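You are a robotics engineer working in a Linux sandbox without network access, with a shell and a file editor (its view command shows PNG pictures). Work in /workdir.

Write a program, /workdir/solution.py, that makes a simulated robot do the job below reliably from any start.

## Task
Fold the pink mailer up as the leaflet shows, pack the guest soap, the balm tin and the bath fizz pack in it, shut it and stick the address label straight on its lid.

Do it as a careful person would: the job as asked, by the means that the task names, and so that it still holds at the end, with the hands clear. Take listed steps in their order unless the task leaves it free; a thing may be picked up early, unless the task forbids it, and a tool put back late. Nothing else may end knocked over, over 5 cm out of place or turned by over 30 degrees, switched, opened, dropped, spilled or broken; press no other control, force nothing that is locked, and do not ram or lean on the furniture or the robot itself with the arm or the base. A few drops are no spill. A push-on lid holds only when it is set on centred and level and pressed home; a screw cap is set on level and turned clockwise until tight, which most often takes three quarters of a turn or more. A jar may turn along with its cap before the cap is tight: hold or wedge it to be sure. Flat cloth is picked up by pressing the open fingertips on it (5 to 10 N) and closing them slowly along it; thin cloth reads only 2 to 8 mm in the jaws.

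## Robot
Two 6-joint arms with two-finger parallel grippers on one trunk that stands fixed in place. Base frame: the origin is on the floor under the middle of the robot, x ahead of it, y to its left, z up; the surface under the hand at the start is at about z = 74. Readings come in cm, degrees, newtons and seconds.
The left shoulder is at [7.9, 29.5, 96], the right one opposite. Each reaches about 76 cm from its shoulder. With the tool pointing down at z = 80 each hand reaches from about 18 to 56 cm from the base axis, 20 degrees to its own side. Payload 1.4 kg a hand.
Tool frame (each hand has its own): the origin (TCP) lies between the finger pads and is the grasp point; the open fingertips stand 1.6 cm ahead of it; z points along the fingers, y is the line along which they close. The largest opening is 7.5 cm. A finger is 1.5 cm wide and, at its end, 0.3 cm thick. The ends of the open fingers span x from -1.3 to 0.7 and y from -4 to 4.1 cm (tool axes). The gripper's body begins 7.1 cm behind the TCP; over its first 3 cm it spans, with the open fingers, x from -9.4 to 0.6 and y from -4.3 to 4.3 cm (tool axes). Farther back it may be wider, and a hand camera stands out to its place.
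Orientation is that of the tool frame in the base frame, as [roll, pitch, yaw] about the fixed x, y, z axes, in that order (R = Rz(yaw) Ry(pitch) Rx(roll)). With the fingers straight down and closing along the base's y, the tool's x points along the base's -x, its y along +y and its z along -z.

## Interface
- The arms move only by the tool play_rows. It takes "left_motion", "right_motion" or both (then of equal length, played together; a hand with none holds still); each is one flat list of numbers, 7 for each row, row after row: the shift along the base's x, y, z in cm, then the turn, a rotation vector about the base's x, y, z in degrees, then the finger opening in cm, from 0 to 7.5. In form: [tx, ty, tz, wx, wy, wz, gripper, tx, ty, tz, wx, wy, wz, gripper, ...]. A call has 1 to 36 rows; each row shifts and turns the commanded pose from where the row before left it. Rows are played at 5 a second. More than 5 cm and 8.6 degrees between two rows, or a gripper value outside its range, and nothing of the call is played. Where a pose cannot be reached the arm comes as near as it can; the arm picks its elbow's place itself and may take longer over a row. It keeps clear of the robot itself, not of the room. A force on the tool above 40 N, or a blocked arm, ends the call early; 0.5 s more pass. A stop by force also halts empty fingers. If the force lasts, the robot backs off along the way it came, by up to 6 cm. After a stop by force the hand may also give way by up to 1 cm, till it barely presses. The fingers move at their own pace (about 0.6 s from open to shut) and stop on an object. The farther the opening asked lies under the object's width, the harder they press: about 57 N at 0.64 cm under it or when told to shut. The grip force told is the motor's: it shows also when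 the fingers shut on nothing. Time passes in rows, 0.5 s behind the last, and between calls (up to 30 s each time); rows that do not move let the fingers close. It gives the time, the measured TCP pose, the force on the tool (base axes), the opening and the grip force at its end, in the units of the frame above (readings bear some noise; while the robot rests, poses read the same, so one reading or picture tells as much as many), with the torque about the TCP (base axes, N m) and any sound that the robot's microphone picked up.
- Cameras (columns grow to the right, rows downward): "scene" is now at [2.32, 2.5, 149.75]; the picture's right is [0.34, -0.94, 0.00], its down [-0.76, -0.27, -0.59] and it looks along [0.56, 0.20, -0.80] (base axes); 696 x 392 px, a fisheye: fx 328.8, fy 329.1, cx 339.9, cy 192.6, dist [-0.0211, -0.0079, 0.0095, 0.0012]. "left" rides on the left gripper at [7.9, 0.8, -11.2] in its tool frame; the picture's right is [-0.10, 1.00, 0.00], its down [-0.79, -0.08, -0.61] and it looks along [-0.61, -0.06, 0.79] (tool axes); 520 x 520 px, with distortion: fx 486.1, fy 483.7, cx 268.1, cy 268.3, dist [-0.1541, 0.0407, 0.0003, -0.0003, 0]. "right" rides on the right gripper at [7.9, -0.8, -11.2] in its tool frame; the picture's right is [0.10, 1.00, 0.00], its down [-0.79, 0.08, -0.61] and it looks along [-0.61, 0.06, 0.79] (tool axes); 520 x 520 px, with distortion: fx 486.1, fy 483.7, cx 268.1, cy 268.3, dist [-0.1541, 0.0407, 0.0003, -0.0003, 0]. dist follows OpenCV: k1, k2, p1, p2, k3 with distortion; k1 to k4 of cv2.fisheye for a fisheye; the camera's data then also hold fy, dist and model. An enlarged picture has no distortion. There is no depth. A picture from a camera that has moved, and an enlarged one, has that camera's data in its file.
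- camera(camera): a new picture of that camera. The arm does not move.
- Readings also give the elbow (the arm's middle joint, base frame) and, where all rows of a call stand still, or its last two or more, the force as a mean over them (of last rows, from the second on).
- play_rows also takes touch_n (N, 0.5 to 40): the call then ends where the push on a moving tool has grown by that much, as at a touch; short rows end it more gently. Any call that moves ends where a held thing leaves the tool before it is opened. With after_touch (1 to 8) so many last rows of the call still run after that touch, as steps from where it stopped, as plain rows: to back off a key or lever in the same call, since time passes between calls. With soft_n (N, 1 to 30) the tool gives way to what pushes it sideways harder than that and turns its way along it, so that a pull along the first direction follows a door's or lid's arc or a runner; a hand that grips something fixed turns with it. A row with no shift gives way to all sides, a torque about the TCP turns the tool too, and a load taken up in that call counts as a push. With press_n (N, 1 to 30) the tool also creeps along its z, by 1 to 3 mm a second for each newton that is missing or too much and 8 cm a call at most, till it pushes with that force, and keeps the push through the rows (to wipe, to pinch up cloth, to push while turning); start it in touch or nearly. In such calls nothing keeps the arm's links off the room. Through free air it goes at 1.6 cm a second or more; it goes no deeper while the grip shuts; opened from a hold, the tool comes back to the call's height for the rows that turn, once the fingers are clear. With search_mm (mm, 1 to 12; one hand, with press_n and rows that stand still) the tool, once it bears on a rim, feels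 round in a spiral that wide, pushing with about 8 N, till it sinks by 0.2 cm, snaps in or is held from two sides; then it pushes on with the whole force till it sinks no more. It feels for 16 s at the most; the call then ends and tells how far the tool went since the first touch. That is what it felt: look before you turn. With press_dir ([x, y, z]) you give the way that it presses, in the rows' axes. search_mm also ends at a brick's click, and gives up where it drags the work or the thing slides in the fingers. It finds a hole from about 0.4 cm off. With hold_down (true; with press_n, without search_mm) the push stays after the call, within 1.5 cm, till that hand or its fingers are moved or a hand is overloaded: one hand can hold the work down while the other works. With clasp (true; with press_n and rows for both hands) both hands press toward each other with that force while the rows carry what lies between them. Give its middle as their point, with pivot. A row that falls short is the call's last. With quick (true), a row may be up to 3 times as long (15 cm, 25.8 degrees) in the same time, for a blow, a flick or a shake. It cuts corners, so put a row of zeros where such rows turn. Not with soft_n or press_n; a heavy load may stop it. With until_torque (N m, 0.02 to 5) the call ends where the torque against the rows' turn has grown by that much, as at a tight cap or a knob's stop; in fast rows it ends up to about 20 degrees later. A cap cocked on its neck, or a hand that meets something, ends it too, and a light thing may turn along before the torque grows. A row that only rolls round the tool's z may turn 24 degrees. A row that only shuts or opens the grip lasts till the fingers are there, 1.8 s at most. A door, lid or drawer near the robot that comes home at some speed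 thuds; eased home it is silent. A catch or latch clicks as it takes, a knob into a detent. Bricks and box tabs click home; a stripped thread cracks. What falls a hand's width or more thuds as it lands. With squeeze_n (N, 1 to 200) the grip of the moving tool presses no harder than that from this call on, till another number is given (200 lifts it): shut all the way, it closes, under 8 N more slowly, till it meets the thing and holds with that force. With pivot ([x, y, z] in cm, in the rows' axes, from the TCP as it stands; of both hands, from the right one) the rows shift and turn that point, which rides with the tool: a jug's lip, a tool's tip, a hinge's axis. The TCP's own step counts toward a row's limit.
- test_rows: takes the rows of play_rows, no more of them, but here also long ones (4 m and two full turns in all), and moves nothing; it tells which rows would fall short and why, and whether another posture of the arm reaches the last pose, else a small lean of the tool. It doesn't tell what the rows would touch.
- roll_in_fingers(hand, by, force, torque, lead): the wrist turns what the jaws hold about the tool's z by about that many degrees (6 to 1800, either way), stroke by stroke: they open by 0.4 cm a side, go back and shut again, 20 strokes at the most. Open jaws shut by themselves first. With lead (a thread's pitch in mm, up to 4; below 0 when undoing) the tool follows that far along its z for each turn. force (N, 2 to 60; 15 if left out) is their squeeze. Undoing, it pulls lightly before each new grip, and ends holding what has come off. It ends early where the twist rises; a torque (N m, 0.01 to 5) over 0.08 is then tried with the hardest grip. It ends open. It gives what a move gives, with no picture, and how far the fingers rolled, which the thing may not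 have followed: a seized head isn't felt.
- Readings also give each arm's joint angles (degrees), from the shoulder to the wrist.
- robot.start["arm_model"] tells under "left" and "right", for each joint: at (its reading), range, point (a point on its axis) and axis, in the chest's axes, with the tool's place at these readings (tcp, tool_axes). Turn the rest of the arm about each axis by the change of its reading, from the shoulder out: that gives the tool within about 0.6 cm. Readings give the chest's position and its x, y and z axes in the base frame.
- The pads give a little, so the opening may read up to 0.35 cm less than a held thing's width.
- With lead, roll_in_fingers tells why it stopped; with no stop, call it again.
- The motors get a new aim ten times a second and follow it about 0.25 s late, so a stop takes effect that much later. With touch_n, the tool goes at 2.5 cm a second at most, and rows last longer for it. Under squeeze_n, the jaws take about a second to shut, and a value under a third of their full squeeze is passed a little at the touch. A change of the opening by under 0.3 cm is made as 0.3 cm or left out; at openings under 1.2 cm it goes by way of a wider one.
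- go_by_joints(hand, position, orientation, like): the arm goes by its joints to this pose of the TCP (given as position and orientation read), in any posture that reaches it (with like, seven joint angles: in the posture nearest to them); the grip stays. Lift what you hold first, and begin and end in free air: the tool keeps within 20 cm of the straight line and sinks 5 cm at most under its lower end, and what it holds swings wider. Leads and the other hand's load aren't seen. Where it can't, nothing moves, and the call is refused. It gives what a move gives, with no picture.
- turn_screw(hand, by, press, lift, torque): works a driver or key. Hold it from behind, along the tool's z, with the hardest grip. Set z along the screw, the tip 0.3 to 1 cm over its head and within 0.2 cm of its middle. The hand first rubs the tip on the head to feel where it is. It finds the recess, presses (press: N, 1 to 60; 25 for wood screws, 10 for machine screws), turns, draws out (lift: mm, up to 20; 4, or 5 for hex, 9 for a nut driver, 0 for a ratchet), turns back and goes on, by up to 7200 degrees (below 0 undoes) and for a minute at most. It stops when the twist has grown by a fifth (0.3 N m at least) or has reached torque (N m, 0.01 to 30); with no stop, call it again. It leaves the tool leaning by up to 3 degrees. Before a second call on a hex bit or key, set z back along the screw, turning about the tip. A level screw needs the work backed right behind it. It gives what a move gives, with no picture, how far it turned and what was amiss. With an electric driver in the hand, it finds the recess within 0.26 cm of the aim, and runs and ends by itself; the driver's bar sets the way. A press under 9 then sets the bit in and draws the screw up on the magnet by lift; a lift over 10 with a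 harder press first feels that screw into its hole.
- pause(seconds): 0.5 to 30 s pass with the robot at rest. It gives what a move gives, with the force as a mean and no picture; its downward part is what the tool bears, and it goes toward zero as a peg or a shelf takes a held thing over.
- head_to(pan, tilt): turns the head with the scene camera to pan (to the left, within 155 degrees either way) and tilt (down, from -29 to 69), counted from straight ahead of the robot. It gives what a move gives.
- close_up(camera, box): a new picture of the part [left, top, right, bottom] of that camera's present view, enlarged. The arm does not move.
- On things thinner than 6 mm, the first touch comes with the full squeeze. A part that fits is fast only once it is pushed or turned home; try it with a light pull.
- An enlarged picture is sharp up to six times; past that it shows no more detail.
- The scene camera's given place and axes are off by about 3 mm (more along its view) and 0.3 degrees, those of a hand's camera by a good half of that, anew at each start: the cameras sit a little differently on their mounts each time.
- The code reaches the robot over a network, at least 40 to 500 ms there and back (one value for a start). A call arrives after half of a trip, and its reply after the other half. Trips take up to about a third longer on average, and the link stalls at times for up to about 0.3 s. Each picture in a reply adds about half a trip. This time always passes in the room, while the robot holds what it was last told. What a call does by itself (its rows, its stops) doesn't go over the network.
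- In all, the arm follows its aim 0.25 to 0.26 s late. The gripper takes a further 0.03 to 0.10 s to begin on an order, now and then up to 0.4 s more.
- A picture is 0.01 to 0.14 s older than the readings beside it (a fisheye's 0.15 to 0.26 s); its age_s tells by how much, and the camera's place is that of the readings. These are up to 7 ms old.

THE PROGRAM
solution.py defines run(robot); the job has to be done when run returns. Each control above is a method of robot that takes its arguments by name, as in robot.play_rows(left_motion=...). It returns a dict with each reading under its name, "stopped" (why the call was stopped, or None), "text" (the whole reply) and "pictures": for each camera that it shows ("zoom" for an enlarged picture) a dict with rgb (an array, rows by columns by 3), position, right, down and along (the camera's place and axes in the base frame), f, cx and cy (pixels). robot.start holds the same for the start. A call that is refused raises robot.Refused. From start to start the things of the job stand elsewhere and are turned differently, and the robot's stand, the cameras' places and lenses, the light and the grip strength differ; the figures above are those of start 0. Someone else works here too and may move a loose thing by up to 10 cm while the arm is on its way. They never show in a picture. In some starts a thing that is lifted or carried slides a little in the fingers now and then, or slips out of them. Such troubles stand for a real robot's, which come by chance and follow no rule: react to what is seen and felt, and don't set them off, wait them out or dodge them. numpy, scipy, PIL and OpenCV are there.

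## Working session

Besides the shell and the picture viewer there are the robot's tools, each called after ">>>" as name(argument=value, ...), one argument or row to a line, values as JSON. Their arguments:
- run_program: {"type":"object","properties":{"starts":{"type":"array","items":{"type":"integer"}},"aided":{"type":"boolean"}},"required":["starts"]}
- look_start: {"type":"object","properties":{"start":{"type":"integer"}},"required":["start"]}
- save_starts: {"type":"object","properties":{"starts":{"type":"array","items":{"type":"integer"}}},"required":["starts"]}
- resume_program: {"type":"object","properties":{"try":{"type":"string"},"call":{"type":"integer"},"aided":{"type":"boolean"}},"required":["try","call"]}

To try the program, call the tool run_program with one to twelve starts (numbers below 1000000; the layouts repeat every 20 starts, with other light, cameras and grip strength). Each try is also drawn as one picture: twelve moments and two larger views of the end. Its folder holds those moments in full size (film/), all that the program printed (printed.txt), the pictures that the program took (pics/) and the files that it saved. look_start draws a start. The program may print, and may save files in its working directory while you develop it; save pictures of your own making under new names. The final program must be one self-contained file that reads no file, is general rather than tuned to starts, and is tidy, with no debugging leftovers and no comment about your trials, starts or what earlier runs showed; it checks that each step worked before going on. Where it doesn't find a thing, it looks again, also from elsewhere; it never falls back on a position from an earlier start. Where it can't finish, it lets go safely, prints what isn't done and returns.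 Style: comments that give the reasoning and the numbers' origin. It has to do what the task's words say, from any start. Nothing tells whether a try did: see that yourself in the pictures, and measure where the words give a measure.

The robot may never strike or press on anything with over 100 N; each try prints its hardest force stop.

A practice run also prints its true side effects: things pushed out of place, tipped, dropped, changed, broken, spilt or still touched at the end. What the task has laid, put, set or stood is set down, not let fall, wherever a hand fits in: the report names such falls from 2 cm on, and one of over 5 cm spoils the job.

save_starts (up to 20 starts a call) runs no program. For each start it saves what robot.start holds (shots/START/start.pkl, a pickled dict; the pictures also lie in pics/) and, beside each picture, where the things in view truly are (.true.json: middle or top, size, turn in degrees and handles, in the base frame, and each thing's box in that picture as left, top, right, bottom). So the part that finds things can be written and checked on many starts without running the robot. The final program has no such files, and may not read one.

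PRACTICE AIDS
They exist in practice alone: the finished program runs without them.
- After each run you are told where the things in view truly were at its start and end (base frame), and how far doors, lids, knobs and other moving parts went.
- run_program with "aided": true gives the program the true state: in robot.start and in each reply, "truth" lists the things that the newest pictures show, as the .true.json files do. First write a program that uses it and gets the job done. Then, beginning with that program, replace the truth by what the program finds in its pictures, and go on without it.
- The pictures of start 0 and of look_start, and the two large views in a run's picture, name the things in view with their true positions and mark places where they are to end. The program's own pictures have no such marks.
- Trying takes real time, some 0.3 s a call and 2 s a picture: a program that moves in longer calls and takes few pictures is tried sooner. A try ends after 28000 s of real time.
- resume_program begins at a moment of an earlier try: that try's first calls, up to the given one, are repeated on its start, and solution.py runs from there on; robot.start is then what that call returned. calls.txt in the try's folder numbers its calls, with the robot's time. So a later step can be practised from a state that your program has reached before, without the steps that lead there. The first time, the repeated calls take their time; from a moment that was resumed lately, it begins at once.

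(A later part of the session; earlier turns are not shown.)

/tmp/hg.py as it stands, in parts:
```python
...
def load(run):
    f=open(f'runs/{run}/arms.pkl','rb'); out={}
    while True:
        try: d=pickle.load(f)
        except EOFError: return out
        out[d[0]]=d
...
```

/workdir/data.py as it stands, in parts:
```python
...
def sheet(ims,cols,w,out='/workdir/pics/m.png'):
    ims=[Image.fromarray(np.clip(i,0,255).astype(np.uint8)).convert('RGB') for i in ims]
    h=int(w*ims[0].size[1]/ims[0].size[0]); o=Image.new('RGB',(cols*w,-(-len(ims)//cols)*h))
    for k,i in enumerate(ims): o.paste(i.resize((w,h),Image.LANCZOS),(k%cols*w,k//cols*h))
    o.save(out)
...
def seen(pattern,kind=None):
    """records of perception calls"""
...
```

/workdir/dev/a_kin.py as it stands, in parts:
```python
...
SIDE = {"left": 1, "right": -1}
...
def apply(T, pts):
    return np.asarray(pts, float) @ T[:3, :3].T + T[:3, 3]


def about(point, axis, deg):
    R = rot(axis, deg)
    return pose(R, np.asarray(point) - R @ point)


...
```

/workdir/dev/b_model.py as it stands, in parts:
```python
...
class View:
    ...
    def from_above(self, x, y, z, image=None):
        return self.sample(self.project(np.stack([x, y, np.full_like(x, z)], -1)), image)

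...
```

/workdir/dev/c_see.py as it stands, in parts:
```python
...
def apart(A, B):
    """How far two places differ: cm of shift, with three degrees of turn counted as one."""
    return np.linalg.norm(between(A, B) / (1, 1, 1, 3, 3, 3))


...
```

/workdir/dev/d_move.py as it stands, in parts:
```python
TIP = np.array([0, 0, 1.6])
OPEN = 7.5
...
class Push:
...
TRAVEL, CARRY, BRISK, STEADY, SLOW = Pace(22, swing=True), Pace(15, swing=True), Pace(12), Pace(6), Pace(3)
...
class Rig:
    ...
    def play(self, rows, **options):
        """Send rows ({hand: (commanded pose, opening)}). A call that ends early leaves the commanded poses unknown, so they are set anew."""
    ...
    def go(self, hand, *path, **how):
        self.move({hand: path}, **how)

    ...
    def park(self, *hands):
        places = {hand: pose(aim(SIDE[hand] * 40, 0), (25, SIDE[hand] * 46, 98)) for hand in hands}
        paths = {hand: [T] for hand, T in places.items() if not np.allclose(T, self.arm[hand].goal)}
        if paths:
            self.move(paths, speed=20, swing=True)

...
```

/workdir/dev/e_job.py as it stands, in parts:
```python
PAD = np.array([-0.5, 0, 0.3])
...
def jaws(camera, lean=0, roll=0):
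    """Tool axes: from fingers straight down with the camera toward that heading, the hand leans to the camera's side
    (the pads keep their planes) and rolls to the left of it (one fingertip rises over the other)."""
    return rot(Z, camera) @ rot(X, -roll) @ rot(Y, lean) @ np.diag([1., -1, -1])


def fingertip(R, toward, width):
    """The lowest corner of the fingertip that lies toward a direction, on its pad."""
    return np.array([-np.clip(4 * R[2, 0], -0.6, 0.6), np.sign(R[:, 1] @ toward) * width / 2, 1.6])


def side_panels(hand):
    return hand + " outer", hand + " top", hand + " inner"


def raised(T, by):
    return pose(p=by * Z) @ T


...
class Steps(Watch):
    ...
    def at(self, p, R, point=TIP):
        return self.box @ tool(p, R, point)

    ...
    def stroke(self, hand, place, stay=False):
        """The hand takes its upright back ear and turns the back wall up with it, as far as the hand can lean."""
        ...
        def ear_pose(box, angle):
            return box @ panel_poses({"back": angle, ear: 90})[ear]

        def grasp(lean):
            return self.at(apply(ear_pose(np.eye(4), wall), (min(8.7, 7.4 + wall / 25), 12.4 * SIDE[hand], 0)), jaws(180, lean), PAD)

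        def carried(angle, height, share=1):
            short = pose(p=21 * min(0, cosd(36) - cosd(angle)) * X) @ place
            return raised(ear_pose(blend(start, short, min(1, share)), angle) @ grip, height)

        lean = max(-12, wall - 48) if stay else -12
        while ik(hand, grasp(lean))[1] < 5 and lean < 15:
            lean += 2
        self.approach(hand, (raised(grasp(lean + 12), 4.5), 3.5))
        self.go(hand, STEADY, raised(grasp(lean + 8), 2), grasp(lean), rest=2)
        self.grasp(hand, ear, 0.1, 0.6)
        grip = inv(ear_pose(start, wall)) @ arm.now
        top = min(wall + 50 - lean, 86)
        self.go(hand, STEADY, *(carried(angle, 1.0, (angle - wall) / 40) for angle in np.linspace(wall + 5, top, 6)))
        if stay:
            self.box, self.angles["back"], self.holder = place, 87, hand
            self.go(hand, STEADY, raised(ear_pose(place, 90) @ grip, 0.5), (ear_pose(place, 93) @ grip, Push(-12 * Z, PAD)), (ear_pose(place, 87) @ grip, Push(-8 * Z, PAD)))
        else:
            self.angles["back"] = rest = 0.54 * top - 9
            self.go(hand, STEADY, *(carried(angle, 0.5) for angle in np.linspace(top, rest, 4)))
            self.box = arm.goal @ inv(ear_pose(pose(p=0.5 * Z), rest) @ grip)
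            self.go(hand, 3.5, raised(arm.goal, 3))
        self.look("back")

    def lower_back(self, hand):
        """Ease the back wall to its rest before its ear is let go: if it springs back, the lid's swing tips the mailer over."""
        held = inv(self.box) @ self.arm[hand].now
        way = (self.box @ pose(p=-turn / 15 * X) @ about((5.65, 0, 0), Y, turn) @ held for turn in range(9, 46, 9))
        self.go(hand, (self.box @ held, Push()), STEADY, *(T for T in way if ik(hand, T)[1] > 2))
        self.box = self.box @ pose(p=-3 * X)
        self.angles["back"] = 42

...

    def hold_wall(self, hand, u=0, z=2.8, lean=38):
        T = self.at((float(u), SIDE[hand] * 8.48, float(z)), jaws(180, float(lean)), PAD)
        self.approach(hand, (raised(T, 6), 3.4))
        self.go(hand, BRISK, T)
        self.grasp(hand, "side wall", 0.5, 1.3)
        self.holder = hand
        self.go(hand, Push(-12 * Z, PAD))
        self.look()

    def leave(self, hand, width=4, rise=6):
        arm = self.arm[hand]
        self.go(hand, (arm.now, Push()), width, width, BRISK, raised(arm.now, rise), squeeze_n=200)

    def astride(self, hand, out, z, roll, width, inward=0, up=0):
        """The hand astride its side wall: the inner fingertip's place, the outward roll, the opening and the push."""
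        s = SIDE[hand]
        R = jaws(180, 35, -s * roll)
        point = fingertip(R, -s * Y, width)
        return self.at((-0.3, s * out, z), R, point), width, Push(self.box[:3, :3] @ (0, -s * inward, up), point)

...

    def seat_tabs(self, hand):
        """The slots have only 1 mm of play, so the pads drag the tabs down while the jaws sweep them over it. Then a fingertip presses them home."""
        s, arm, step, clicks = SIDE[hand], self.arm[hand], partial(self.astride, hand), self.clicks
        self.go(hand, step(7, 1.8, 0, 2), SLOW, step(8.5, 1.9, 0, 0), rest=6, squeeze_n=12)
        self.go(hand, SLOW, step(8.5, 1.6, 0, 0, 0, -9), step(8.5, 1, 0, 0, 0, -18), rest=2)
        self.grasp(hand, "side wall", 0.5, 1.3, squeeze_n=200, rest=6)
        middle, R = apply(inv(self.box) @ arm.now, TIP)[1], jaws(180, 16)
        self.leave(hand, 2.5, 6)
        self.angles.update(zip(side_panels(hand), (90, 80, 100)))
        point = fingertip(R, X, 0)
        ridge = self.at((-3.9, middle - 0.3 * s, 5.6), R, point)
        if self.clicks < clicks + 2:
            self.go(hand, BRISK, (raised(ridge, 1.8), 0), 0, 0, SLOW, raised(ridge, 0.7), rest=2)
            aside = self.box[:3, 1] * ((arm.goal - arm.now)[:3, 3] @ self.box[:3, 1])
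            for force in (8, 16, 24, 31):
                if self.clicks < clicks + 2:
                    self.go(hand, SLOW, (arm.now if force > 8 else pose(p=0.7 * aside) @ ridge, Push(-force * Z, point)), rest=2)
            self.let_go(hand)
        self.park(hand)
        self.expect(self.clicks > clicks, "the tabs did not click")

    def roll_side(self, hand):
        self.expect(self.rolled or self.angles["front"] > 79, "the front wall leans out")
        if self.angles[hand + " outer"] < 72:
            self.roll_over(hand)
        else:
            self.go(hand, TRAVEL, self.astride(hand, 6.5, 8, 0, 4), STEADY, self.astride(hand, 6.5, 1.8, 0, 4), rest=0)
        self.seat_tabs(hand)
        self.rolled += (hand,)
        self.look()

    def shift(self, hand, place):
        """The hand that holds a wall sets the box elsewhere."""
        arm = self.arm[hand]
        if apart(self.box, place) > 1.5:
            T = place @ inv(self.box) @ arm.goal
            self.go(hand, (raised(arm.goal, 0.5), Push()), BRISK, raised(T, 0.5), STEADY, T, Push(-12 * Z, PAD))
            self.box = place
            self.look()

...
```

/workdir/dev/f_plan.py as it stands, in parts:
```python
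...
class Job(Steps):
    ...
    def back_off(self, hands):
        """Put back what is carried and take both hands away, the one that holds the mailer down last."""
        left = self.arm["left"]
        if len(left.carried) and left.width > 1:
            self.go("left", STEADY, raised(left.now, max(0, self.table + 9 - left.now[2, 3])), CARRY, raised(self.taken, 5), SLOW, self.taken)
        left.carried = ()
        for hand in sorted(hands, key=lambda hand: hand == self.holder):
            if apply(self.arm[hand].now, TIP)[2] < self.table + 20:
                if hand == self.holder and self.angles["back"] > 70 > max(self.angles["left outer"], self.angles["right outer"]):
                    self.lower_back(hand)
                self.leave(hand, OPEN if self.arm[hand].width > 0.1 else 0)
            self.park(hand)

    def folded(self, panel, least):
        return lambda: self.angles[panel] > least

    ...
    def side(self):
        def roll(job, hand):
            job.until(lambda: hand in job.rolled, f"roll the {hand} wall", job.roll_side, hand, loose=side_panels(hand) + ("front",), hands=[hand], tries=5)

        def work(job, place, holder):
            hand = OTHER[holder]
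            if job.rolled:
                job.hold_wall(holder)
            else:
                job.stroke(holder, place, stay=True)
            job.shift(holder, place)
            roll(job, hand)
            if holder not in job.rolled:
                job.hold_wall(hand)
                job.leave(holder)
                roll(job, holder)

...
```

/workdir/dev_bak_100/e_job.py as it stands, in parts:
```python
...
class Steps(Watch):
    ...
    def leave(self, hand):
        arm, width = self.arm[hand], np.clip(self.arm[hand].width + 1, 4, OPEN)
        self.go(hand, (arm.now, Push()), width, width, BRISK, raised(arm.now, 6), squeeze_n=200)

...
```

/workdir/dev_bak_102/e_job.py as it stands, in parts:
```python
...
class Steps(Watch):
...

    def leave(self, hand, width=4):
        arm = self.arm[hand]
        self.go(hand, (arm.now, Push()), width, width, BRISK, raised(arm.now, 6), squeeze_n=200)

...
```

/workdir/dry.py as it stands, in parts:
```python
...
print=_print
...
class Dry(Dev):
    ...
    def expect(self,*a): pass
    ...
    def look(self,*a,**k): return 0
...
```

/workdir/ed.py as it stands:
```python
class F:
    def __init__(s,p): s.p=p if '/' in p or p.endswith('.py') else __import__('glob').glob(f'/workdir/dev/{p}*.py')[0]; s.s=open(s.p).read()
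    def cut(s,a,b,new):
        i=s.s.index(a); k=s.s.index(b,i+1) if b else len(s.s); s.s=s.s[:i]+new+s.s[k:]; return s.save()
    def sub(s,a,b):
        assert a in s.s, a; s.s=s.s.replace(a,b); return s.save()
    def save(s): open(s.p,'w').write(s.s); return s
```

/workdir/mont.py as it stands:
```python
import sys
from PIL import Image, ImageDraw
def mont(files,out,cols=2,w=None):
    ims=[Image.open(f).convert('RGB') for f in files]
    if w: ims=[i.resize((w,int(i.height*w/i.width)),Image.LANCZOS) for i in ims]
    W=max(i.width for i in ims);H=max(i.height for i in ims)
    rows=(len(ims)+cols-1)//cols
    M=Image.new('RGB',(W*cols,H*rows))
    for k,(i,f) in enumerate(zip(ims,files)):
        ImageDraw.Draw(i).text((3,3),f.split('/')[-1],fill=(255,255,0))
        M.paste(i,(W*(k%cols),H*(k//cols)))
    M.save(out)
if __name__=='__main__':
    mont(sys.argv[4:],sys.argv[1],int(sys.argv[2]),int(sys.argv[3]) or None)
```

```bash
cd /workdir && ./Q 112_start17 "not in the fingers" 9 12 | cut -c1-130; ./Q 112_start13 "not in the fingers" 7 12| cut -c1-130
```

```text
--- 112_start17 191   B~86 F~87
182 r[ 0.4 -15.3 4.9] e[0.7 0.2 0.7] f[-0.9 1.7 1.6] w0.0/35 Ri=19 Ro=12 Rt=38
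183 r[ 0.4 -12.8 7. ] e[0.7 0.1 0.6] f[ 1.6 3.5 -4. ] w1.7/0 Ri=16 Ro=33 Rt=45
184 r[ 0.4 -9.2 8.6] e[0.7 0.8 0.9] f[ 1.1 2.6 -3.7] w3.7/0 Ri=13 Ro=64 Rt=40
185 r[ 0.1 -5.6 8.3] e[0.4 0.9 0.6] f[ 1.4 2.5 -4.9] w5.1/0 RFe=89 Ro=88
186 r[ 0. -4.4 5.5] e[0.3 0.3 0.2] f[-0.6 0.3 -2.2] w4.8/0 Ri=17 Ro=90 Rt=77
187 r[ 0. -4.5 3.4] e[0.3 0.7 0.5] f[-0.5 -0.7 -2.1] w3.9/1 Ri=26 Rt=98
188 r[ 0.2 -5.5 2. ] e[0.5 0.7 0.2] f[-1.6 -1.8 -0.3] w2.9/0 Ri=52
189 r[ 0.2 -7.5 2. ] e[0.5 1. 0.1] f[-0.5 -1.6 -0.1] w2.1/11 Ri=64 Rt=96
190 r[-0.3 -7.5 1.4] e[-0. 1. 0.4] f[ 2.4 -0.1 -20.5] w2.1/11
191 r[-0.3 -7.5 1.4] e[0. 1. 0.4] f[ 1.9 -0.1 -19.6] w1.9/45 Ri=74 Rt=89
192 r[ 0.4 -7.3 7.9] e[0.2 0.3 0.2] f[-0.9 -0.6 1.2] w7.5/0 RFe=87 Ri=40 Ro=50 Rt=55
193 r[-15. -46.9 22.5] e[-0. 0. 0.1] f[-0.1 0. 0.5] w7.5/0
194 @ 231
195 r[ -0.7 -12.1 5.4] e[-0.4 -0.1 -0.4] f[-0.6 -1. 1.3] w4.9/0
196 r[ -0.5 -10. 6. ] e[-0.2 0.5 0.1] f[ 0.4 0.1 -0.3] w4.9/0 Ro=59 Rt=61
197 r[-0.3 -6.8 6.8] e[0. 0.5 0.4] f[ 0.7 1.2 -1.2] w5.2/0 Ro=63
198 r[-0.6 -5.1 4.7] e[-0.3 -0.4 -0.7] f[-0. 1.2 -1.5] w4.9/0 Ri=48 Ro=76 Rt=70
199 r[-0.4 -5.7 2.2] e[-0.1 -0.1 -0.2] f[-1.7 -0.9 1.2] w3.5/0 Ri=60 Ro=87 Rt=84
200 r[-0.4 -6.3 1.7] e[-0.1 -0.1 -0.1] f[-1.1 -0.7 0.9] w2.9/0 Ri=65 Rt=90
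201 r[-0.3 -8.4 1.7] e[ 0. 0.1 -0.2] f[-1.5 -0.8 2.9] w1.7/8 Ri=89 Rt=79
202 r[-0.7 -8.3 0.7] e[-0.4 0.2 -0.3] f[ 0.1 -0.3 -16.1] w1.8/11
   !! 203 ['heard: click, click']
203 r[-1.1 -8.7 0. ] e[-0.8 -0.2 -1. ] f[ -1.1 -0.7 -13.2] w0.8/51 Ri=98 Rt=82
--- 112_start13 228   B~90 F~88
221 r[ 0.4 -9.3 8.4] e[0.7 0.7 0.7] f[-0.2 1.3 -1.4] w3.8/0 RFe=87 Ri=13 Ro=65 Rt=40
222 r[ 0.4 -6. 8.2] e[0.7 0.7 0.4] f[ 1.1 2.7 -4.5] w5.1/0 RFe=89 Ro=87
223 r[ 0.3 -4.5 5.7] e[0.6 0.2 0. ] f[ 0. 1.4 -3. ] w5.1/0 Ri=17 Ro=90 Rt=72
224 r[ 0.3 -4.6 3.4] e[0.6 0.5 0.3] f[-0.4 -0.3 -1.8] w4.0/1 Ri=24 Rt=99
225 r[ 0.4 -5.8 2. ] e[0.7 0.4 0.2] f[-1.4 -0.9 -0.3] w2.8/1 Ri=54
226 r[ 0.5 -7.6 1.9] e[0.8 0.9 0. ] f[-0.7 -1. 0.2] w2.1/8 Ri=64 Rt=96
227 r[ 0. -7.7 1.3] e[0.3 0.8 0.3] f[ 1. -0.1 -19.3] w2.2/11
228 r[ 0.1 -7.7 1.3] e[0.4 0.8 0.3] f[ 0.7 -0.1 -18.6] w1.9/50 Ri=76 Rt=87
229 r[ 1. -7.3 8. ] e[0.5 0.4 0.4] f[-0.5 -0.2 0.2] w7.5/0 RFe=85 Ri=41 Ro=51 Rt=55
230 r[-14.6 -44.5 22.7] e[0. 0.2 0.3] f[-0.6 -0.7 -1. ] w7.5/0
231 @ 272
232 r[ -0.6 -11.9 5.3] e[-0.3 0.1 -0.5] f[-1.2 -2.3 3.1] w5.0/0
233 r[ -0.4 -10. 5.8] e[-0.1 0.5 -0.1] f[-0.3 -0.9 1.6] w5.0/0 Ro=60 Rt=61
234 r[-0.3 -6.8 6.3] e[ 0. 0.5 -0.1] f[-0.7 -0.5 1.1] w5.2/0 Ri=43 Ro=64
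235 r[-0.1 -4.7 4.8] e[ 0.2 0. -0.6] f[ 0.7 2. -4. ] w5.0/0 RFe=89 Ri=47 Ro=83 Rt=65
236 r[-0.1 -5.7 2. ] e[ 0.2 -0.1 -0.4] f[-1.3 -0.4 1.2] w3.5/3 Ri=62 Ro=88 Rt=85
237 r[-0.1 -6.2 1.5] e[ 0.2 0. -0.3] f[-1.6 -0.7 2.2] w2.9/0 Ri=67 Rt=88
238 r[-0.1 -8.3 1.5] e[ 0.2 0.2 -0.4] f[-1.8 -0.8 3.6] w1.6/8 Ri=94 Rt=76
239 r[-0.5 -8.4 0.8] e[-0.2 0.1 -0.2] f[ -0.3 0. -15.8] w1.5/12 Ri=98 Rt=74
240 r[-0.6 -8.5 0.7] e[-0.3 -0. -0.3] f[ 0.1 0.2 -16.6] w0.8/51 Ri=111 Rt=69
```

```bash
cd /workdir && cat dev/c_see.py
```

```text
def pinkness(rgb):
    return (rgb[..., 0] + rgb[..., 2] - 2 * rgb[..., 1]) / (rgb.sum(-1) + 30)


def flat_mask(scale, size, turn=0.0):
    """The flat blank seen from above: rows run along x, columns along y, the base's middle in the centre."""
    mask = np.zeros((size, size), np.uint8)
    for panel in PANELS.values():
        pts = np.array(panel[3]) @ rot(Z, turn)[:2, :2].T
        cv2.fillPoly(mask, [np.round(16 * (pts[:, ::-1] * scale + size // 2)).astype(np.int32)], 1, shift=4)
    return mask


def flat_outline():
    scale, size = 40, 2400
    mask = flat_mask(scale, size)
    c = max(cv2.findContours(mask, cv2.RETR_EXTERNAL, cv2.CHAIN_APPROX_NONE)[0], key=len)[:, 0, ::-1].astype(float)
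    t = np.roll(c, -5, 0) - np.roll(c, 5, 0)
    n = (np.c_[t[:, 1], -t[:, 0]] / (np.linalg.norm(t, axis=1)[:, None] + 1e-9))[::12]
    c = c[::12]
    free = mask[tuple((c + 0.6 * scale * n).astype(int).T)] == 0
    return np.c_[(c[free] - size // 2) / scale, np.full(free.sum(), CARD)], np.c_[n[free], np.zeros(free.sum())]


OUTLINE, OUTWARD = flat_outline()


def nudge(x):
    return pose(from_rotvec(x[3:6]), x[:3])


def level(x, y, z, yaw):
    return pose(rot(Z, yaw), (x, y, z))


def apart(A, B):
    """How far two places differ: cm of shift, with three degrees of turn counted as one."""
    return np.linalg.norm(between(A, B) / (1, 1, 1, 3, 3, 3))


def within(frame, place, length, width):
    return bool((abs(apply(inv(frame), place[:3, 3])[:2]) < (length, width)).all())


def yaw_of(T):
    return np.degrees(np.arctan2(T[1, 0], T[0, 0]))


def search_blank(view, table):
    scale, size = 2, 121
    x, y = np.meshgrid(np.arange(-20, 100, 1 / scale), np.arange(-70, 70, 1 / scale), indexing="ij")
    rgb = cv2.GaussianBlur(view.from_above(x, y, table), (0, 0), 0.8)
    p = pinkness(rgb)
    lit = rgb.mean(-1) > 90
    wood = np.percentile(p[lit & (x > 20) & (x < 65) & (abs(y) < 45)], 35)
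    seen = ((p > wood + 0.05) & lit).astype(np.float32) - ((p < wood + 0.03) & lit)
    best = (-1,)
    for yaw in range(-180, 180, 3):
        mask = flat_mask(scale, size, yaw)
        template = 1.5 * mask.astype(np.float32) - 0.5 * cv2.dilate(mask, np.ones((9, 9))).astype(np.float32)
        _, score, _, (col, row) = cv2.minMaxLoc(cv2.matchTemplate(seen, template, cv2.TM_CCORR))
        at = row + size // 2, col + size // 2
        best = max(best, (score / abs(template).sum(), x[at], y[at], table, yaw))
    return level(*best[1:]) if best[0] > 0.35 else None


class Sighting:
    """The flat blank's outline matched in one picture; blank is its pose in the camera's frame."""

    def __init__(self, view, blank, reaches):
        self.view, self.blank = view, blank
        rgb = view.rgb
        pink = cv2.GaussianBlur(rgb[..., 0] + rgb[..., 2] - 2 * rgb[..., 1], (0, 0), 1.2)
        box = np.ones((9, 9))
        dark = (rgb.mean(-1) < 0.5 * np.percentile(rgb.mean(-1), 80)).astype(np.uint8)
        hidden = cv2.dilate(cv2.morphologyEx(dark, cv2.MORPH_OPEN, box), box).astype(np.float32)
        x = np.zeros(6)
        for reach in reaches:
            p, along, out = (view.pixels(apply(self.blank, OUTLINE + 0.05 * d)) for d in (0, np.cross(Z, OUTWARD), OUTWARD))
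            n = (along - p)[:, ::-1] * (-1, 1)
            n *= (np.sign(((out - p) * n).sum(1)) / (np.linalg.norm(n, axis=1) + 1e-9))[:, None]
            steps = np.linspace(-reach, reach, max(41, 2 * reach + 1))
            line = p[:, None] + steps[:, None] * n[:, None]
            if reach > 5:
                edge = -np.gradient(view.sample(line, pink), steps, axis=1)
            else:
                slope = np.gradient(view.sample(line), steps, axis=1)
                edge = np.linalg.norm(slope, axis=-1) * (slope[..., 2] < 0)
            clear = view.inside(line, 4) & (view.sample(line, hidden) < 0.1)
            edge *= clear
            k = edge.argmax(1)
            visible = clear[:, len(steps) // 2]
            ok = (edge.max(1) > 3) & view.inside(p) & (k > 0) & (k < len(steps) - 1)
            self.points, self.normals, self.found = OUTLINE[ok], n[ok], line[ok, k[ok]]
            fit = least_squares(lambda x: np.r_[self.misfit(blank @ nudge(x)), x / (2, 2, 2, 4, 4, 4)], x, loss="cauchy", f_scale=reach / 6)
            x, self.blank = fit.x, blank @ nudge(fit.x)
        hits = (abs(self.misfit(self.blank)) < 1.5).sum()
        self.good = hits > 70 and hits > 0.7 * visible.sum()
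        self.information = fit.jac.T @ fit.jac
        around = view.pixels(apply(self.blank, OUTLINE + 1.5 * OUTWARD))
        self.wood = np.median(view.sample(around[None])[0, ok], axis=0) if ok.any() else None

    def misfit(self, blank):
        return ((self.view.pixels(apply(blank, self.points)) - self.found) * self.normals).sum(1)


def cut_edges(name):
    """The sides of a panel that are no creases, as strips of the card's thickness, and the ways they face."""
    corners = np.array([(u, v, 0) for u, v in PANELS[name][3]], float)
    creases = [((*pivot, 0), axis) for other, (parent, pivot, axis, _) in PANELS.items() if parent and name in (other, parent)]
    strips, facing = [], []
    for a, b in zip(corners, np.roll(corners, -1, 0)):
        if not any(abs(np.cross(np.array([a, b]) - pivot, axis)).max() < 0.25 for pivot, axis in creases):
            out = unit(np.cross(b - a, Z))
            strips.append(np.array([a, b, b, a]) + np.outer((1, 1, -1, -1), CARD / 2 * Z))
            facing.append(out * np.sign(out @ (a - corners.mean(0))))
    return corners, np.reshape(strips, (-1, 4, 3)), np.reshape(facing, (-1, 3))


SHAPES = {name: cut_edges(name) for name in PANELS}


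def fill(image, px, value):
    cv2.fillPoly(image, [np.round(16 * np.clip(px, -1e4, 1e4)).astype(np.int32)], value, shift=4)


def shadow(view, bodies):
    """The pixels that convex bodies cover."""
    mask = np.zeros(view.rgb.shape[:2], np.uint8)
    for body in bodies:
        fill(mask, cv2.convexHull(view.project(body).astype(np.float32)), 1)
    return mask


def climb(score, x, steps, rounds=4):
    """The nearest summit of a score, sought along one number after the other with ever shorter steps."""
    x, best = np.array(x, float), score(x)
    for scale in 0.5 ** np.arange(rounds):
        before = -np.inf
        while best > before:
            before = best
            for step in scale * np.r_[np.diag(steps), -np.diag(steps)]:
                while (trial := score(x + step)) > best:
                    x, best = x + step, trial
    return x, best


class Likeness:
    """How well a drawing of the mailer matches a picture. Its faces are pink; its cut edges show the flutes as a fine, hard pattern."""

    def __init__(self, view, wood, hiding):
        self.view = view.halved()
        grey, square = np.log(cv2.GaussianBlur(view.rgb[..., 1], (0, 0), 0.7) + 15), np.ones((7, 7))
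        rough = cv2.morphologyEx(grey, cv2.MORPH_CLOSE, square) - cv2.morphologyEx(grey, cv2.MORPH_OPEN, square)
        free = 1 - cv2.dilate(shadow(self.view, hiding), square)
        pink = np.clip((pinkness(self.view.rgb) - pinkness(wood) - 0.05) / 0.03, -1, 1).astype(np.float32)
        closed = cv2.morphologyEx(pink, cv2.MORPH_CLOSE, square[:5, :5])
        self.face = pink * free
        self.edge = cv2.GaussianBlur(np.clip(halved(rough) / 0.2 - 0.4, 0, 3) + closed - pink - 1, (0, 0), 0.7) * free

    def drawing(self, box, angles):
        """1 on faces and 2 on cut edges; the higher panels cover the lower."""
        image = np.zeros(self.face.shape, np.uint8)
        poses, seen = panel_poses(angles), inv(self.view.T) @ box
        for name in sorted(PANELS, key=lambda name: apply(poses[name], SHAPES[name][0])[:, 2].mean()):
            (corners, strips, facing), T = SHAPES[name], seen @ poses[name]
            fill(image, self.view.pixels(apply(T, corners)), 1)
            for strip in self.view.pixels(apply(T, strips[facing @ unit(inv(T)[:3, 3]) > 0.55])):
                fill(image, strip, 2)
        return image

    def score(self, box, angles):
        image = self.drawing(box, angles)
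        return self.face[image == 1].sum() + self.edge[image == 2].sum()

    def share(self, box, angles):
        seen = self.face[self.drawing(box, angles) == 1]
        return (seen > 0).sum() / max(1, np.count_nonzero(seen))

    def placed(self, box, angles):
        """The best match anywhere in the picture; one that lies far from the expected place must be clearly better."""
        found = [box]
        for turn in range(-40, 41, 8):
            turned = box @ pose(rot(Z, turn))
            overlap = cv2.matchTemplate(np.pad(self.face, 90), (self.drawing(turned, angles) > 0).astype(np.float32), cv2.TM_CCORR)
            turned[:3, 3] = self.view.on_level(self.view.project(box[:3, 3]) + cv2.minMaxLoc(overlap)[3] - 90, box[2, 3])
            found.append(turned)
        return max(found, key=lambda place: self.score(place, angles) - 150 * min(8, apart(place, box)))

    def fit(self, box, angles, loose):
        """The mailer's place and the angles of the loose panels."""
        def state(x):
            return box @ level(x[0], x[1], 0, x[2]), angles | dict(zip(loose, x[3:]))

        def score(x):
            return self.score(*state(x)) - 0.5 * abs(x[3:] - expected).sum()

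        expected = np.array([angles[name] for name in loose])
        box, x = self.placed(box, angles), np.r_[0., 0, 0, expected]
        for _ in range(2):
            for k, name in enumerate(loose, 3):
                x = max([x] + [np.r_[x[:k], angle, x[k + 1:]] for angle in range(-60 * ("front ear" in name), 121, 2)], key=score)
            x, _ = climb(score, x, [0.4, 0.4, 2] + [4] * len(loose))
        return state(x)


LABEL, TIN = "address label", "balm tin"
GIFTS = {"guest soap": (4.0, 6.2, 2.2), "bath fizz pack": (7.8, 3.8, 2.4), TIN: (4.7, 4.7, 2.1)}
BODIES = {name: block((-a / 2, a / 2), (-b / 2, b / 2), (0, c)) for name, (a, b, c) in (GIFTS | {LABEL: (9, 6, 0)}).items()}
BODIES[TIN] = drum((0, 0, 0), (0, 0, 2.1), 2.35, 24)
COLOURED = BODIES | {TIN: drum((0, 0, 1.2), (0, 0, 2.1), 2.35, 24)}
FEEDER = block((-1.8, 9.7), (-6, 6), (-7.5, 0))
BOARD = block((-11.5, 11.5), (-6, 6), (0, 0.8))


def colours(rgb, wood):
    """Masks of the colours that matter. Red and blue are taken against green, and all against the table's wood, which cancels the light's cast."""
    ratio = np.log((cv2.GaussianBlur(rgb, (0, 0), 1) + 8) / (wood + 8))
    red, blue, light = ratio[..., 0] - ratio[..., 1], ratio[..., 2] - ratio[..., 1], ratio.mean(-1)
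    grey = (blue - red > 0.11) & (blue > 0.04) & (blue < 0.33) & (abs(red + 0.09) < 0.11)
    paper = light > np.maximum(-0.25, cv2.dilate(light, np.ones((len(light) // 4,) * 2)) - 0.3)
    return {"guest soap": (blue > 0.29) & (red > 0.03),
            "bath fizz pack": (red < -0.25) & (blue < 0.25) & (light > -1.6),
            TIN: (blue < -0.27) & (red < 0.2),
            LABEL: grey & paper,
            "dark": (blue > 0) & (light < -0.4) | grey & ~paper,
            "clutter": (grey | (blue < -0.25)) & (light > -0.6) | (blue > 0.33) & (red < 0)}


def candidates(view, wood, name, z):
    """Middles of the patches, seen from above at height z, that have a thing's colour and about its size; the likeliest first."""
    x, y = np.meshgrid(np.arange(15, 75, 0.25), np.arange(-65, 65, 0.25), indexing="ij")
    masks = colours(view.from_above(x, y, z), wood)
    mask = masks[name].astype(np.uint8)
    mask = cv2.morphologyEx(cv2.morphologyEx(mask, cv2.MORPH_OPEN, np.ones((3, 3))), cv2.MORPH_CLOSE, np.ones((15, 15)))
    _, _, stats, middles = cv2.connectedComponentsWithStats(mask)
    misfit = abs(np.log(stats[:, cv2.CC_STAT_AREA] / 16 / np.ptp(BODIES[name][:, :2], axis=0).prod()))
    if name == LABEL:
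        misfit += 1 - 3 * cv2.blur(masks["dark"].astype(np.float32), (60, 60))[tuple(middles[:, ::-1].astype(int).T)].clip(0, 0.4)
    return [level(15 + middles[k, 1] / 4, -65 + middles[k, 0] / 4, z, 0) for k in np.argsort(misfit)[:6] if misfit[k] < 1.1]


def match_thing(view, wood, name, guess, turns=(0,), near=False, hiding=()):
    """The place near guess where a thing's outline covers most of its colour, and that colour's share in it, less what spills over.
    White is part of the wrappers, so it counts a little for them. Only a near camera can also tell the distance."""
    masks, free = colours(view.rgb, wood), shadow(view, hiding) == 0
    worth = np.select([masks[name], masks[LABEL]], [1, 0.3], -1).astype(np.float32)
    worth = cv2.morphologyEx(worth, cv2.MORPH_CLOSE, np.ones((9, 9))) * free
    body, ray = COLOURED[name], unit((guess - view.T)[:3, 3])
    across = unit(np.cross(ray, Z))
    axes = np.c_[across, np.cross(across, ray), ray] if near else guess[:3, :3] * (1, 1, 0)

    def place(x):
        return pose(p=axes @ x[:3]) @ guess @ pose(rot(Z, x[3]))

    def cover(body, x):
        return shadow(view, [apply(place(x), body)]) > 0

    def matt(x):
        """From near by, the tin's top mirrors the lamp or the dark hand: where it has no colour, it is left out."""
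        return cover(body, x) > (cover(body[24:], x) & ~masks[name] if name == TIN and near else False)

    def score(x):
        return worth[matt(x)].sum() - 30 * abs(x[:2]).sum() - 700 * x[2] ** 2

    x = max((climb(score, np.r_[0., 0, 0, turn], (0.5, 0.5, 0.5, 8), 5) for turn in turns), key=lambda found: found[1])[0]
    if name == LABEL and len(turns) > 1:
        x = max(x, x + (0, 0, 0, 180), key=lambda x: masks["dark"][cover(FEEDER, x)].sum())
    spill = masks[name][cover(body * (1.4, 1.4, 1), x) > cover(body, x)].sum()
    return place(x), (masks[name][matt(x) & free].sum() - 1.5 * spill) / ((matt(x) & free).sum() + 100)
```

```bash
cd /workdir && cat > /tmp/e.py <<'E'
from ed import F
e=F('e_')
e.sub('''            self.go(hand, STEADY, raised(ear_pose(place, 90) @ grip, 0.5), (ear_pose(place, 93) @ grip, Push(-12 * Z, PAD)), (ear_pose(place, 87) @ grip, Push(-8 * Z, PAD)))
''','''            self.go(hand, STEADY, raised(upright(88, 7), 0.5), raised(upright(90, -5), 0.5), (upright(93, -5), Push(-12 * Z, PAD)), (upright(87, -5), Push(-8 * Z, PAD)))
''')
e.sub('''        lean = max(-12, wall - 48) if stay''','''        def upright(angle, swing):
            return ear_pose(place @ about((5.65, 8.48 * SIDE[hand], 0), Z, swing * SIDE[hand]), angle) @ grip

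        lean = max(-12, wall - 48) if stay''')
e.cut('    def seat_tabs','    def roll_side','''    def seat_tabs(self, hand):
        """The slots have only 1 mm of play. A light squeeze brings the tabs over them, and the pads, sliding down the wall, drag them in.
        Where they jam on the base before that, a hard squeeze forces them on, and the next round finds the crease easier."""
        arm, step, clicks = self.arm[hand], partial(self.astride, hand), self.clicks
        for _ in range(4):
            self.go(hand, step(7, 1.8, 0, 2), SLOW, step(8.5, 1.9, 0, 0), rest=6, squeeze_n=12)
            self.expect(arm.width > 0.5, "the side wall is not in the fingers")
            self.go(hand, SLOW, step(8.5, 1.6, 0, 0, 0, -9), step(8.5, 1, 0, 0, 0, -18), rest=2)
            if self.clicks == clicks:
                self.go(hand, 0, rest=6, squeeze_n=200)
            self.go(hand, (arm.now, Push()), 2.6, 2.6, squeeze_n=200, rest=0)
            if self.clicks > clicks:
                break
            self.go(hand, step(6.2, 1.8, 0, 2.9), rest=3)
        self.leave(hand, 2.6)
        self.park(hand)
        self.expect(self.clicks > clicks, "the tabs did not click")
        self.angles.update(zip(side_panels(hand), (90, 80, 100)))

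    def nudge_ear(self, hand, u):
        """Push an ear that has strayed outward back past its place; it springs back to about square."""
        R = jaws(100 * SIDE[hand], 38)
        first, *way = (self.at((u, v * SIDE[hand], z), R) for v, z in ((14.5, 8), (14.5, 1.8), (7.8, 1.8), (12, 1.8), (12, 8)))
        self.go(hand, TRAVEL, (first, 0), BRISK, *way, rest=0)

''')
e.sub('''        self.expect(self.rolled or self.angles["front"] > 79, "the front wall leans out")
''','''        self.expect(self.rolled or self.angles["front"] > 79, "the front wall leans out")
        if self.angles[hand + " outer"] < 25:
            ears = {hand + " front ear": -2.5, hand + " back ear": 2.5}
            self.park(hand)
            self.look(*ears)
            for ear, u in ears.items():
                if self.angles[ear] < 77:
                    self.nudge_ear(hand, u)
                self.angles[ear] = 88
''')
e.sub("def leave(self, hand, width=4, rise=6):","def leave(self, hand, width=4):").sub("BRISK, raised(arm.now, rise), squeeze_n=200)","BRISK, raised(arm.now, 6), squeeze_n=200)")
e.sub("R = jaws(180, 35, -s * roll)\n        point = fingertip(R, -s * Y, width)\n        return self.at((-0.3, s * out, z)","R = jaws(180, 38, -s * roll)\n        point = fingertip(R, -s * Y, width)\n        return self.at((-0.1, s * out, z)")
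e.sub("def hold_wall(self, hand, u=0, z=2.8, lean=38):\n        T = self.at((float(u), SIDE[hand] * 8.48, float(z)), jaws(180, float(lean)), PAD)","def hold_wall(self, hand, u=-0.5, z=2.8, lean=39):\n        T = self.at((u, SIDE[hand] * 8.48, z), jaws(180, lean), PAD)")
f=F('f_')
f.sub("job.leave(holder)\n                roll(job, holder)","job.leave(holder, 2)\n                roll(job, holder)")
f.sub("hands=[hand], tries=5)","hands=[hand], tries=3)")
f.sub('''                job.hold_wall(holder)
            else:
                job.stroke(holder, place, stay=True)
            job.shift(holder, place)
''','''                job.hold_wall(holder)
            else:
                job.stroke(holder, place, stay=True)
            job.shift(holder, place, 2.5)
''')
e.sub("def shift(self, hand, place):","def shift(self, hand, place, slack=1.5):").sub("if apart(self.box, place) > 1.5:\n            T = place","if apart(self.box, place) > slack:\n            T = place").sub("slack=1.5","play=1.5").sub("> slack:","> play:")
f.cut('''        for hand in sorted(hands, key=lambda hand: hand == self.holder):''','    def folded','''        for hand in 2 * sorted(hands, key=lambda hand: hand == self.holder):
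            try:
                self.withdraw(hand)
            except Failed as why:
                print(f"The {hand} hand was held up on its way back: {why}.")

    def withdraw(self, hand):
        arm = self.arm[hand]
        height = apply(arm.now, TIP)[2] - self.table
        if height < 20:
            if hand == self.holder and height < 6 and self.angles["back"] > 70 > max(self.angles["left outer"], self.angles["right outer"]):
                self.lower_back(hand)
            self.leave(hand, 0 if arm.width < 0.1 else OPEN if height > 8 else min(OPEN, arm.width + 2))
        self.park(hand)

''')
E
PYTHONPATH=. python3 /tmp/e.py; cp runs/112_start2/ck_prepare.pkl shots/2/survey.pkl; cp runs/112_start19/ck_prepare.pkl shots/19/survey.pkl; ls shots/*/survey.pkl; python3 dry.py ALL 11; ./P 112_start2 42 56 | cut -c1-200; python3 - <<'E'
import pickle,numpy as np
d=pickle.load(open('/workdir/runs/112_start2/ck_prepare.pkl','rb'))
print([(v[0,:2].round(1).tolist()) for k,v in d['things'].items() if 'clutter' in k]); print({k:v for k,v in d['truth'].items() if 'tee' in k or 'leaf' in k})
E
```

```text
shots/0/survey.pkl
shots/1/survey.pkl
shots/10/survey.pkl
shots/11/survey.pkl
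shots/12/survey.pkl
shots/13/survey.pkl
shots/14/survey.pkl
shots/15/survey.pkl
shots/16/survey.pkl
shots/17/survey.pkl
shots/18/survey.pkl
shots/19/survey.pkl
shots/2/survey.pkl
shots/3/survey.pkl
shots/4/survey.pkl
shots/5/survey.pkl
shots/6/survey.pkl
shots/7/survey.pkl
shots/8/survey.pkl
shots/9/survey.pkl
   best pack_all 0.9 [0, 0, 0] {'mailer': 0.6}
   best wings 1.7 [(48.0, 1.0, 0), None] {}
11 survey t=3 
   back_ears t=82 
   front t=230 hands=2.0[5, 4]@98 cmd trunk=2.4[6]@56 trunk=2.8[4]@56 card=-1.8[2, 14]@86
   walls t=341 hands=0.4[4, 6]@104 cmd trunk=2.6[9]@151 card=-3.6[2, 7]@152
   pack_all t=423 card=-0.7[9, 10]@166 stuff=0.5[0, 3]@159
   wings t=523 cmd trunk=1.5[9]@187 card=-2.7[6, 10]@208
   lid t=588 card=-0.5[2, 3]@230 joint=6.7[3]@231
   label t=639 cmd hands=0.3[3, 0]@248 card=0.2[3, 3]@248 stuff=0.9[0, 0]@242 joint=6.8[5]@249
43 l[19.5 -0.3 4.8] e[-0.5 -0.3 -0.2] f[0.3 0.5 0.9] w0.0/45
44 @ 054 box[-0.2 -0.1 0.2] -0/0
45 l[23.8 -0.4 2.4] e[-0.2 -0.3 0.4] f[-0.6 1. 0.9] w0.0/44
46 r[0.8 0.3 7.2] e[-0.4 -0.2 -0.4] f[ 0.2 -0.1 1.1] w2.0/0
47 r[ 0.8 -0. -0. ] e[-0.2 -0. -0.3] f[-0.5 -0.7 -9.8] w2.0/0 box[-0.2 -0.1 0.1] -0/0
48 r[-12.9 -0.8 -0.1] e[-0.9 -0.8 -0.4] f[ -3.6 3.2 -17.9] w2.0/0 box[-8.4 -0.8 0.1] 2/0
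49 r[-5.3 -0.2 7.7] e[0.4 0.2 0.4] f[ 0.8 1.5 -4.1] w2.0/0 box[-1.4 -0.9 0.1] 2/0
50 l[26.7 0.2 4.2] e[-0.2 0.2 -0.8] f[ 0.4 -0.4 0.2] w0.0/44
51 l[-10.9 52.4 22.7] e[-0.1 -0.1 0.3] f[-0.1 0. 0.5] w0.0/44 r[-16. -39.5 22.6] e[ 0.2 -0.1 0.2] f[-0.4 0.1 -0.8] w2.0/0
52 @ 065 box[-0.1 -0.1 0.1] -0/0
53 l[ 0.4 12.9 7.3] e[-0.4 0.1 -0.2] f[0.4 0.3 1. ] w1.9/0
54 @ 068 box[-0.1 -0.1 0.1] -0/0
55 l[ 0.6 13.1 0.3] e[-0.1 -0.2 0. ] f[-0.2 1.1 -3.9] w1.9/0
56 r[ 0.9 -15.4 7.3] e[-0.4 -0.1 -0.2] f[ 0.7 0.2 -0.4] w2.0/0
[[68.5, -42.0], [68.0, -38.0], [68.5, -34.0], [76.0, -22.0], [71.5, -18.0], [69.5, -14.0], [69.0, -10.0], [70.0, -6.0], [70.0, -2.0], [68.0, 10.0], [68.0, 14.0], [68.0, 18.0], [68.0, 22.0], [68.5, 26.0], [68.5, 30.0], [68.5, 34.0], [68.5, 38.0], [68.5, 42.0], [69.0, 46.0], [69.0, 50.0], [69.0, 54.0]]
{}
```

```bash
cd /workdir && ls runs/112_start2/film runs/112_start2/pics | head -30; cat data.py | head -50; python3 - <<'E'
import json,glob
for f in glob.glob('/workdir/shots/2/pics/*scene*.true.json'):
    d=json.load(open(f))
    for t in (d if isinstance(d,list) else d.get('things',d)):
        if 'pink' not in t['name']: print(t)
E
```

```text
runs/112_start2/film:
00_0s.png
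01_55s.png
02_75s.png
03_132s.png
04_191s.png
05_305s.png
06_428s.png
07_625s.png
08_737s.png
09_907s.png
10_1064s.png
11_1260s.png

runs/112_start2/pics:
000_left.json
000_left.png
000_right.json
000_right.png
000_scene.json
000_scene.png
005_scene.json
005_scene.png
006_zoom.json
006_zoom.png
009_left.json
009_left.png
011_left.json
011_left.png
014_left.json
"""offline data: exec(open('data.py').read())"""
import sys,glob
_argv=sys.argv; sys.argv=['x']; exec(open('/workdir/dry.py').read().split("if __name__")[0]); sys.argv=_argv
from PIL import Image, ImageDraw
def load_view(f):
    d=json.load(open(f[:-4]+'.json')); d['rgb']=np.array(Image.open(f).convert('RGB')); return View(d)
def pname(n): return n[12:].replace(' wall','').replace('lid wing','wing').replace(' flap','')
def looks(run):
    """(picture, job with arms, true box, true angles, fresh angle names) for each look of a run"""
    d=f'/workdir/runs/{run}'
    j=Dry(R0); j.load(sorted(glob.glob(d+'/ck_*.pkl'),key=os.path.getmtime)[-1])
    arms=[]
    with open(d+'/arms.pkl','rb') as f:
        try:
            while 1: arms.append(pickle.load(f))
        except EOFError: pass
    tr={n:t for n,p,t in map(json.loads,open(d+'/truths.jsonl'))}
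    LONG={v:pname('pink mailer '+k) for k,v in SHORT.items()}
    for l in open(d+'/log.txt'):
        m=re.match(r'(\d+) @\S* (\d+) ',l)
        if not m: continue
        n=int(m[1]); t={x['name']:x for x in tr.get(n) or []}
        a=[x for x in arms if x[0]<n]
        if 'pink mailer' not in t or not a: continue
        for h in HANDS: j.arm[h].__dict__.update(a[-1][1][h])
        ang=dict.fromkeys(PANELS,0.)
        for k,v in re.findall(r'(tuck flap|\w+)[=~](-?\d+)',l): ang[LONG.get(k,'tuck')]=float(v)
        fresh=[pname(k) for k,x in t.items() if 'now' in x]
        ang|={pname(k):x['now'] for k,x in t.items() if 'now' in x}
        v=load_view(glob.glob(f'{d}/pics/{m[2]}_zoom.png')[0]); v.T=v.T@j.scene_mount
        b=t['pink mailer']; j.truth=t
        yield m[2],v,j,level(*b['centre'][:2],j.table,b['yaw']+90),ang,fresh
def sheet(ims,cols,w,out='/workdir/pics/m.png'):
    ims=[Image.fromarray(np.clip(i,0,255).astype(np.uint8)).convert('RGB') for i in ims]
    h=int(w*ims[0].size[1]/ims[0].size[0]); o=Image.new('RGB',(cols*w,-(-len(ims)//cols)*h))
    for k,i in enumerate(ims): o.paste(i.resize((w,h),Image.LANCZOS),(k%cols*w,k//cols*h))
    o.save(out)
def at_call(run,n,ck=None):
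    """job (arms as at call n) and the view taken by call n, and its truth"""
    d=f'/workdir/runs/{run}'; j=Dry(R0)
    cks=[(pickle.load(open(f,'rb'))['ncall'],f) for f in glob.glob(d+'/ck_*.pkl')]; j.load(max(c for c in cks if c[0]<=n)[1])
    with open(d+'/arms.pkl','rb') as f:
        try:
            while (x:=pickle.load(f))[0]<n:
                for h in HANDS: j.arm[h].__dict__.update(x[1][h])
                j.box=x[2]
        except EOFError: pass
    _,p,t=[x for x in map(json.loads,open(d+'/truths.jsonl')) if x[0]==n][0]
    v=load_view(f'{d}/pics/{p}'); cam=p[4:-4]
    if cam in HANDS: a=j.arm[cam]; v.T=a.now@inv(a.read)@v.T@a.mount
{'name': 'guest soap', 'centre': [43.8, 33.9, 75.9], 'size': [6.2, 4.0, 2.2], 'yaw': -94.0, 'tilt': 0, 'foot_top_z': [74.8, 77.0], 'box': [198, 132, 224, 150]}
{'name': 'balm tin', 'centre': [51.6, 33.3, 75.8], 'size': [4.7, 4.7, 2.1], 'yaw': -94.0, 'tilt': 0, 'foot_top_z': [74.8, 76.9], 'box': [208, 107, 227, 126]}
{'name': 'bath fizz pack', 'centre': [59.4, 32.7, 76.0], 'size': [7.8, 3.8, 2.4], 'yaw': -94.0, 'tilt': 0, 'foot_top_z': [74.8, 77.2], 'box': [209, 85, 239, 104]}
{'name': 'address label', 'centre': [48.0, -34.3, 81.5], 'size': [6.0, 9.0, 0.0], 'yaw': -65.0, 'tilt': 0, 'foot_top_z': [81.4, 81.6], 'box': [452, 97, 488, 133]}
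{'name': 'label feeder', 'centre': [51.4, -32.7, 77.7], 'size': [12.0, 11.8, 7.5], 'yaw': -65.0, 'tilt': 0, 'foot_top_z': [74.0, 81.5], 'box': [425, 80, 489, 141]}
{'name': 'gift board', 'centre': [51.6, 33.3, 74.4], 'size': [12.0, 23.0, 0.8], 'yaw': -94.0, 'tilt': 0, 'foot_top_z': [74.0, 74.8], 'box': [190, 86, 248, 159]}
```

```bash
cd /workdir && cat > /tmp/tee.py <<'E'
exec(open('/workdir/data.py').read())
run=sys.argv[1]; ims=[]
for d in list(seen(run,'look'))[:int(sys.argv[2])]:
    v=d['view']
    x,y=np.meshgrid(np.arange(88,52,-.1),np.arange(15,-27,-.1),indexing='ij')
    im=v.from_above(x,y,74.3).copy()
    for X_ in (60,70,80): im[int((88-X_)*10),::6]=0
    ims.append(im)
sheet(ims,3,400)
E
python3 /tmp/tee.py 112_start2 6; python3 mont.py pics/m2.png 2 600 runs/112_start2/film/00_0s.png runs/112_start2/film/01_55s.png runs/112_start2/film/02_75s.png runs/112_start2/film/03_132s.png
```

```text
Traceback (most recent call last):
  File "/tmp/tee.py", line 4, in <module>
    v=d['view']
      ~^^^^^^^^
TypeError: 'types.SimpleNamespace' object is not subscriptable
```

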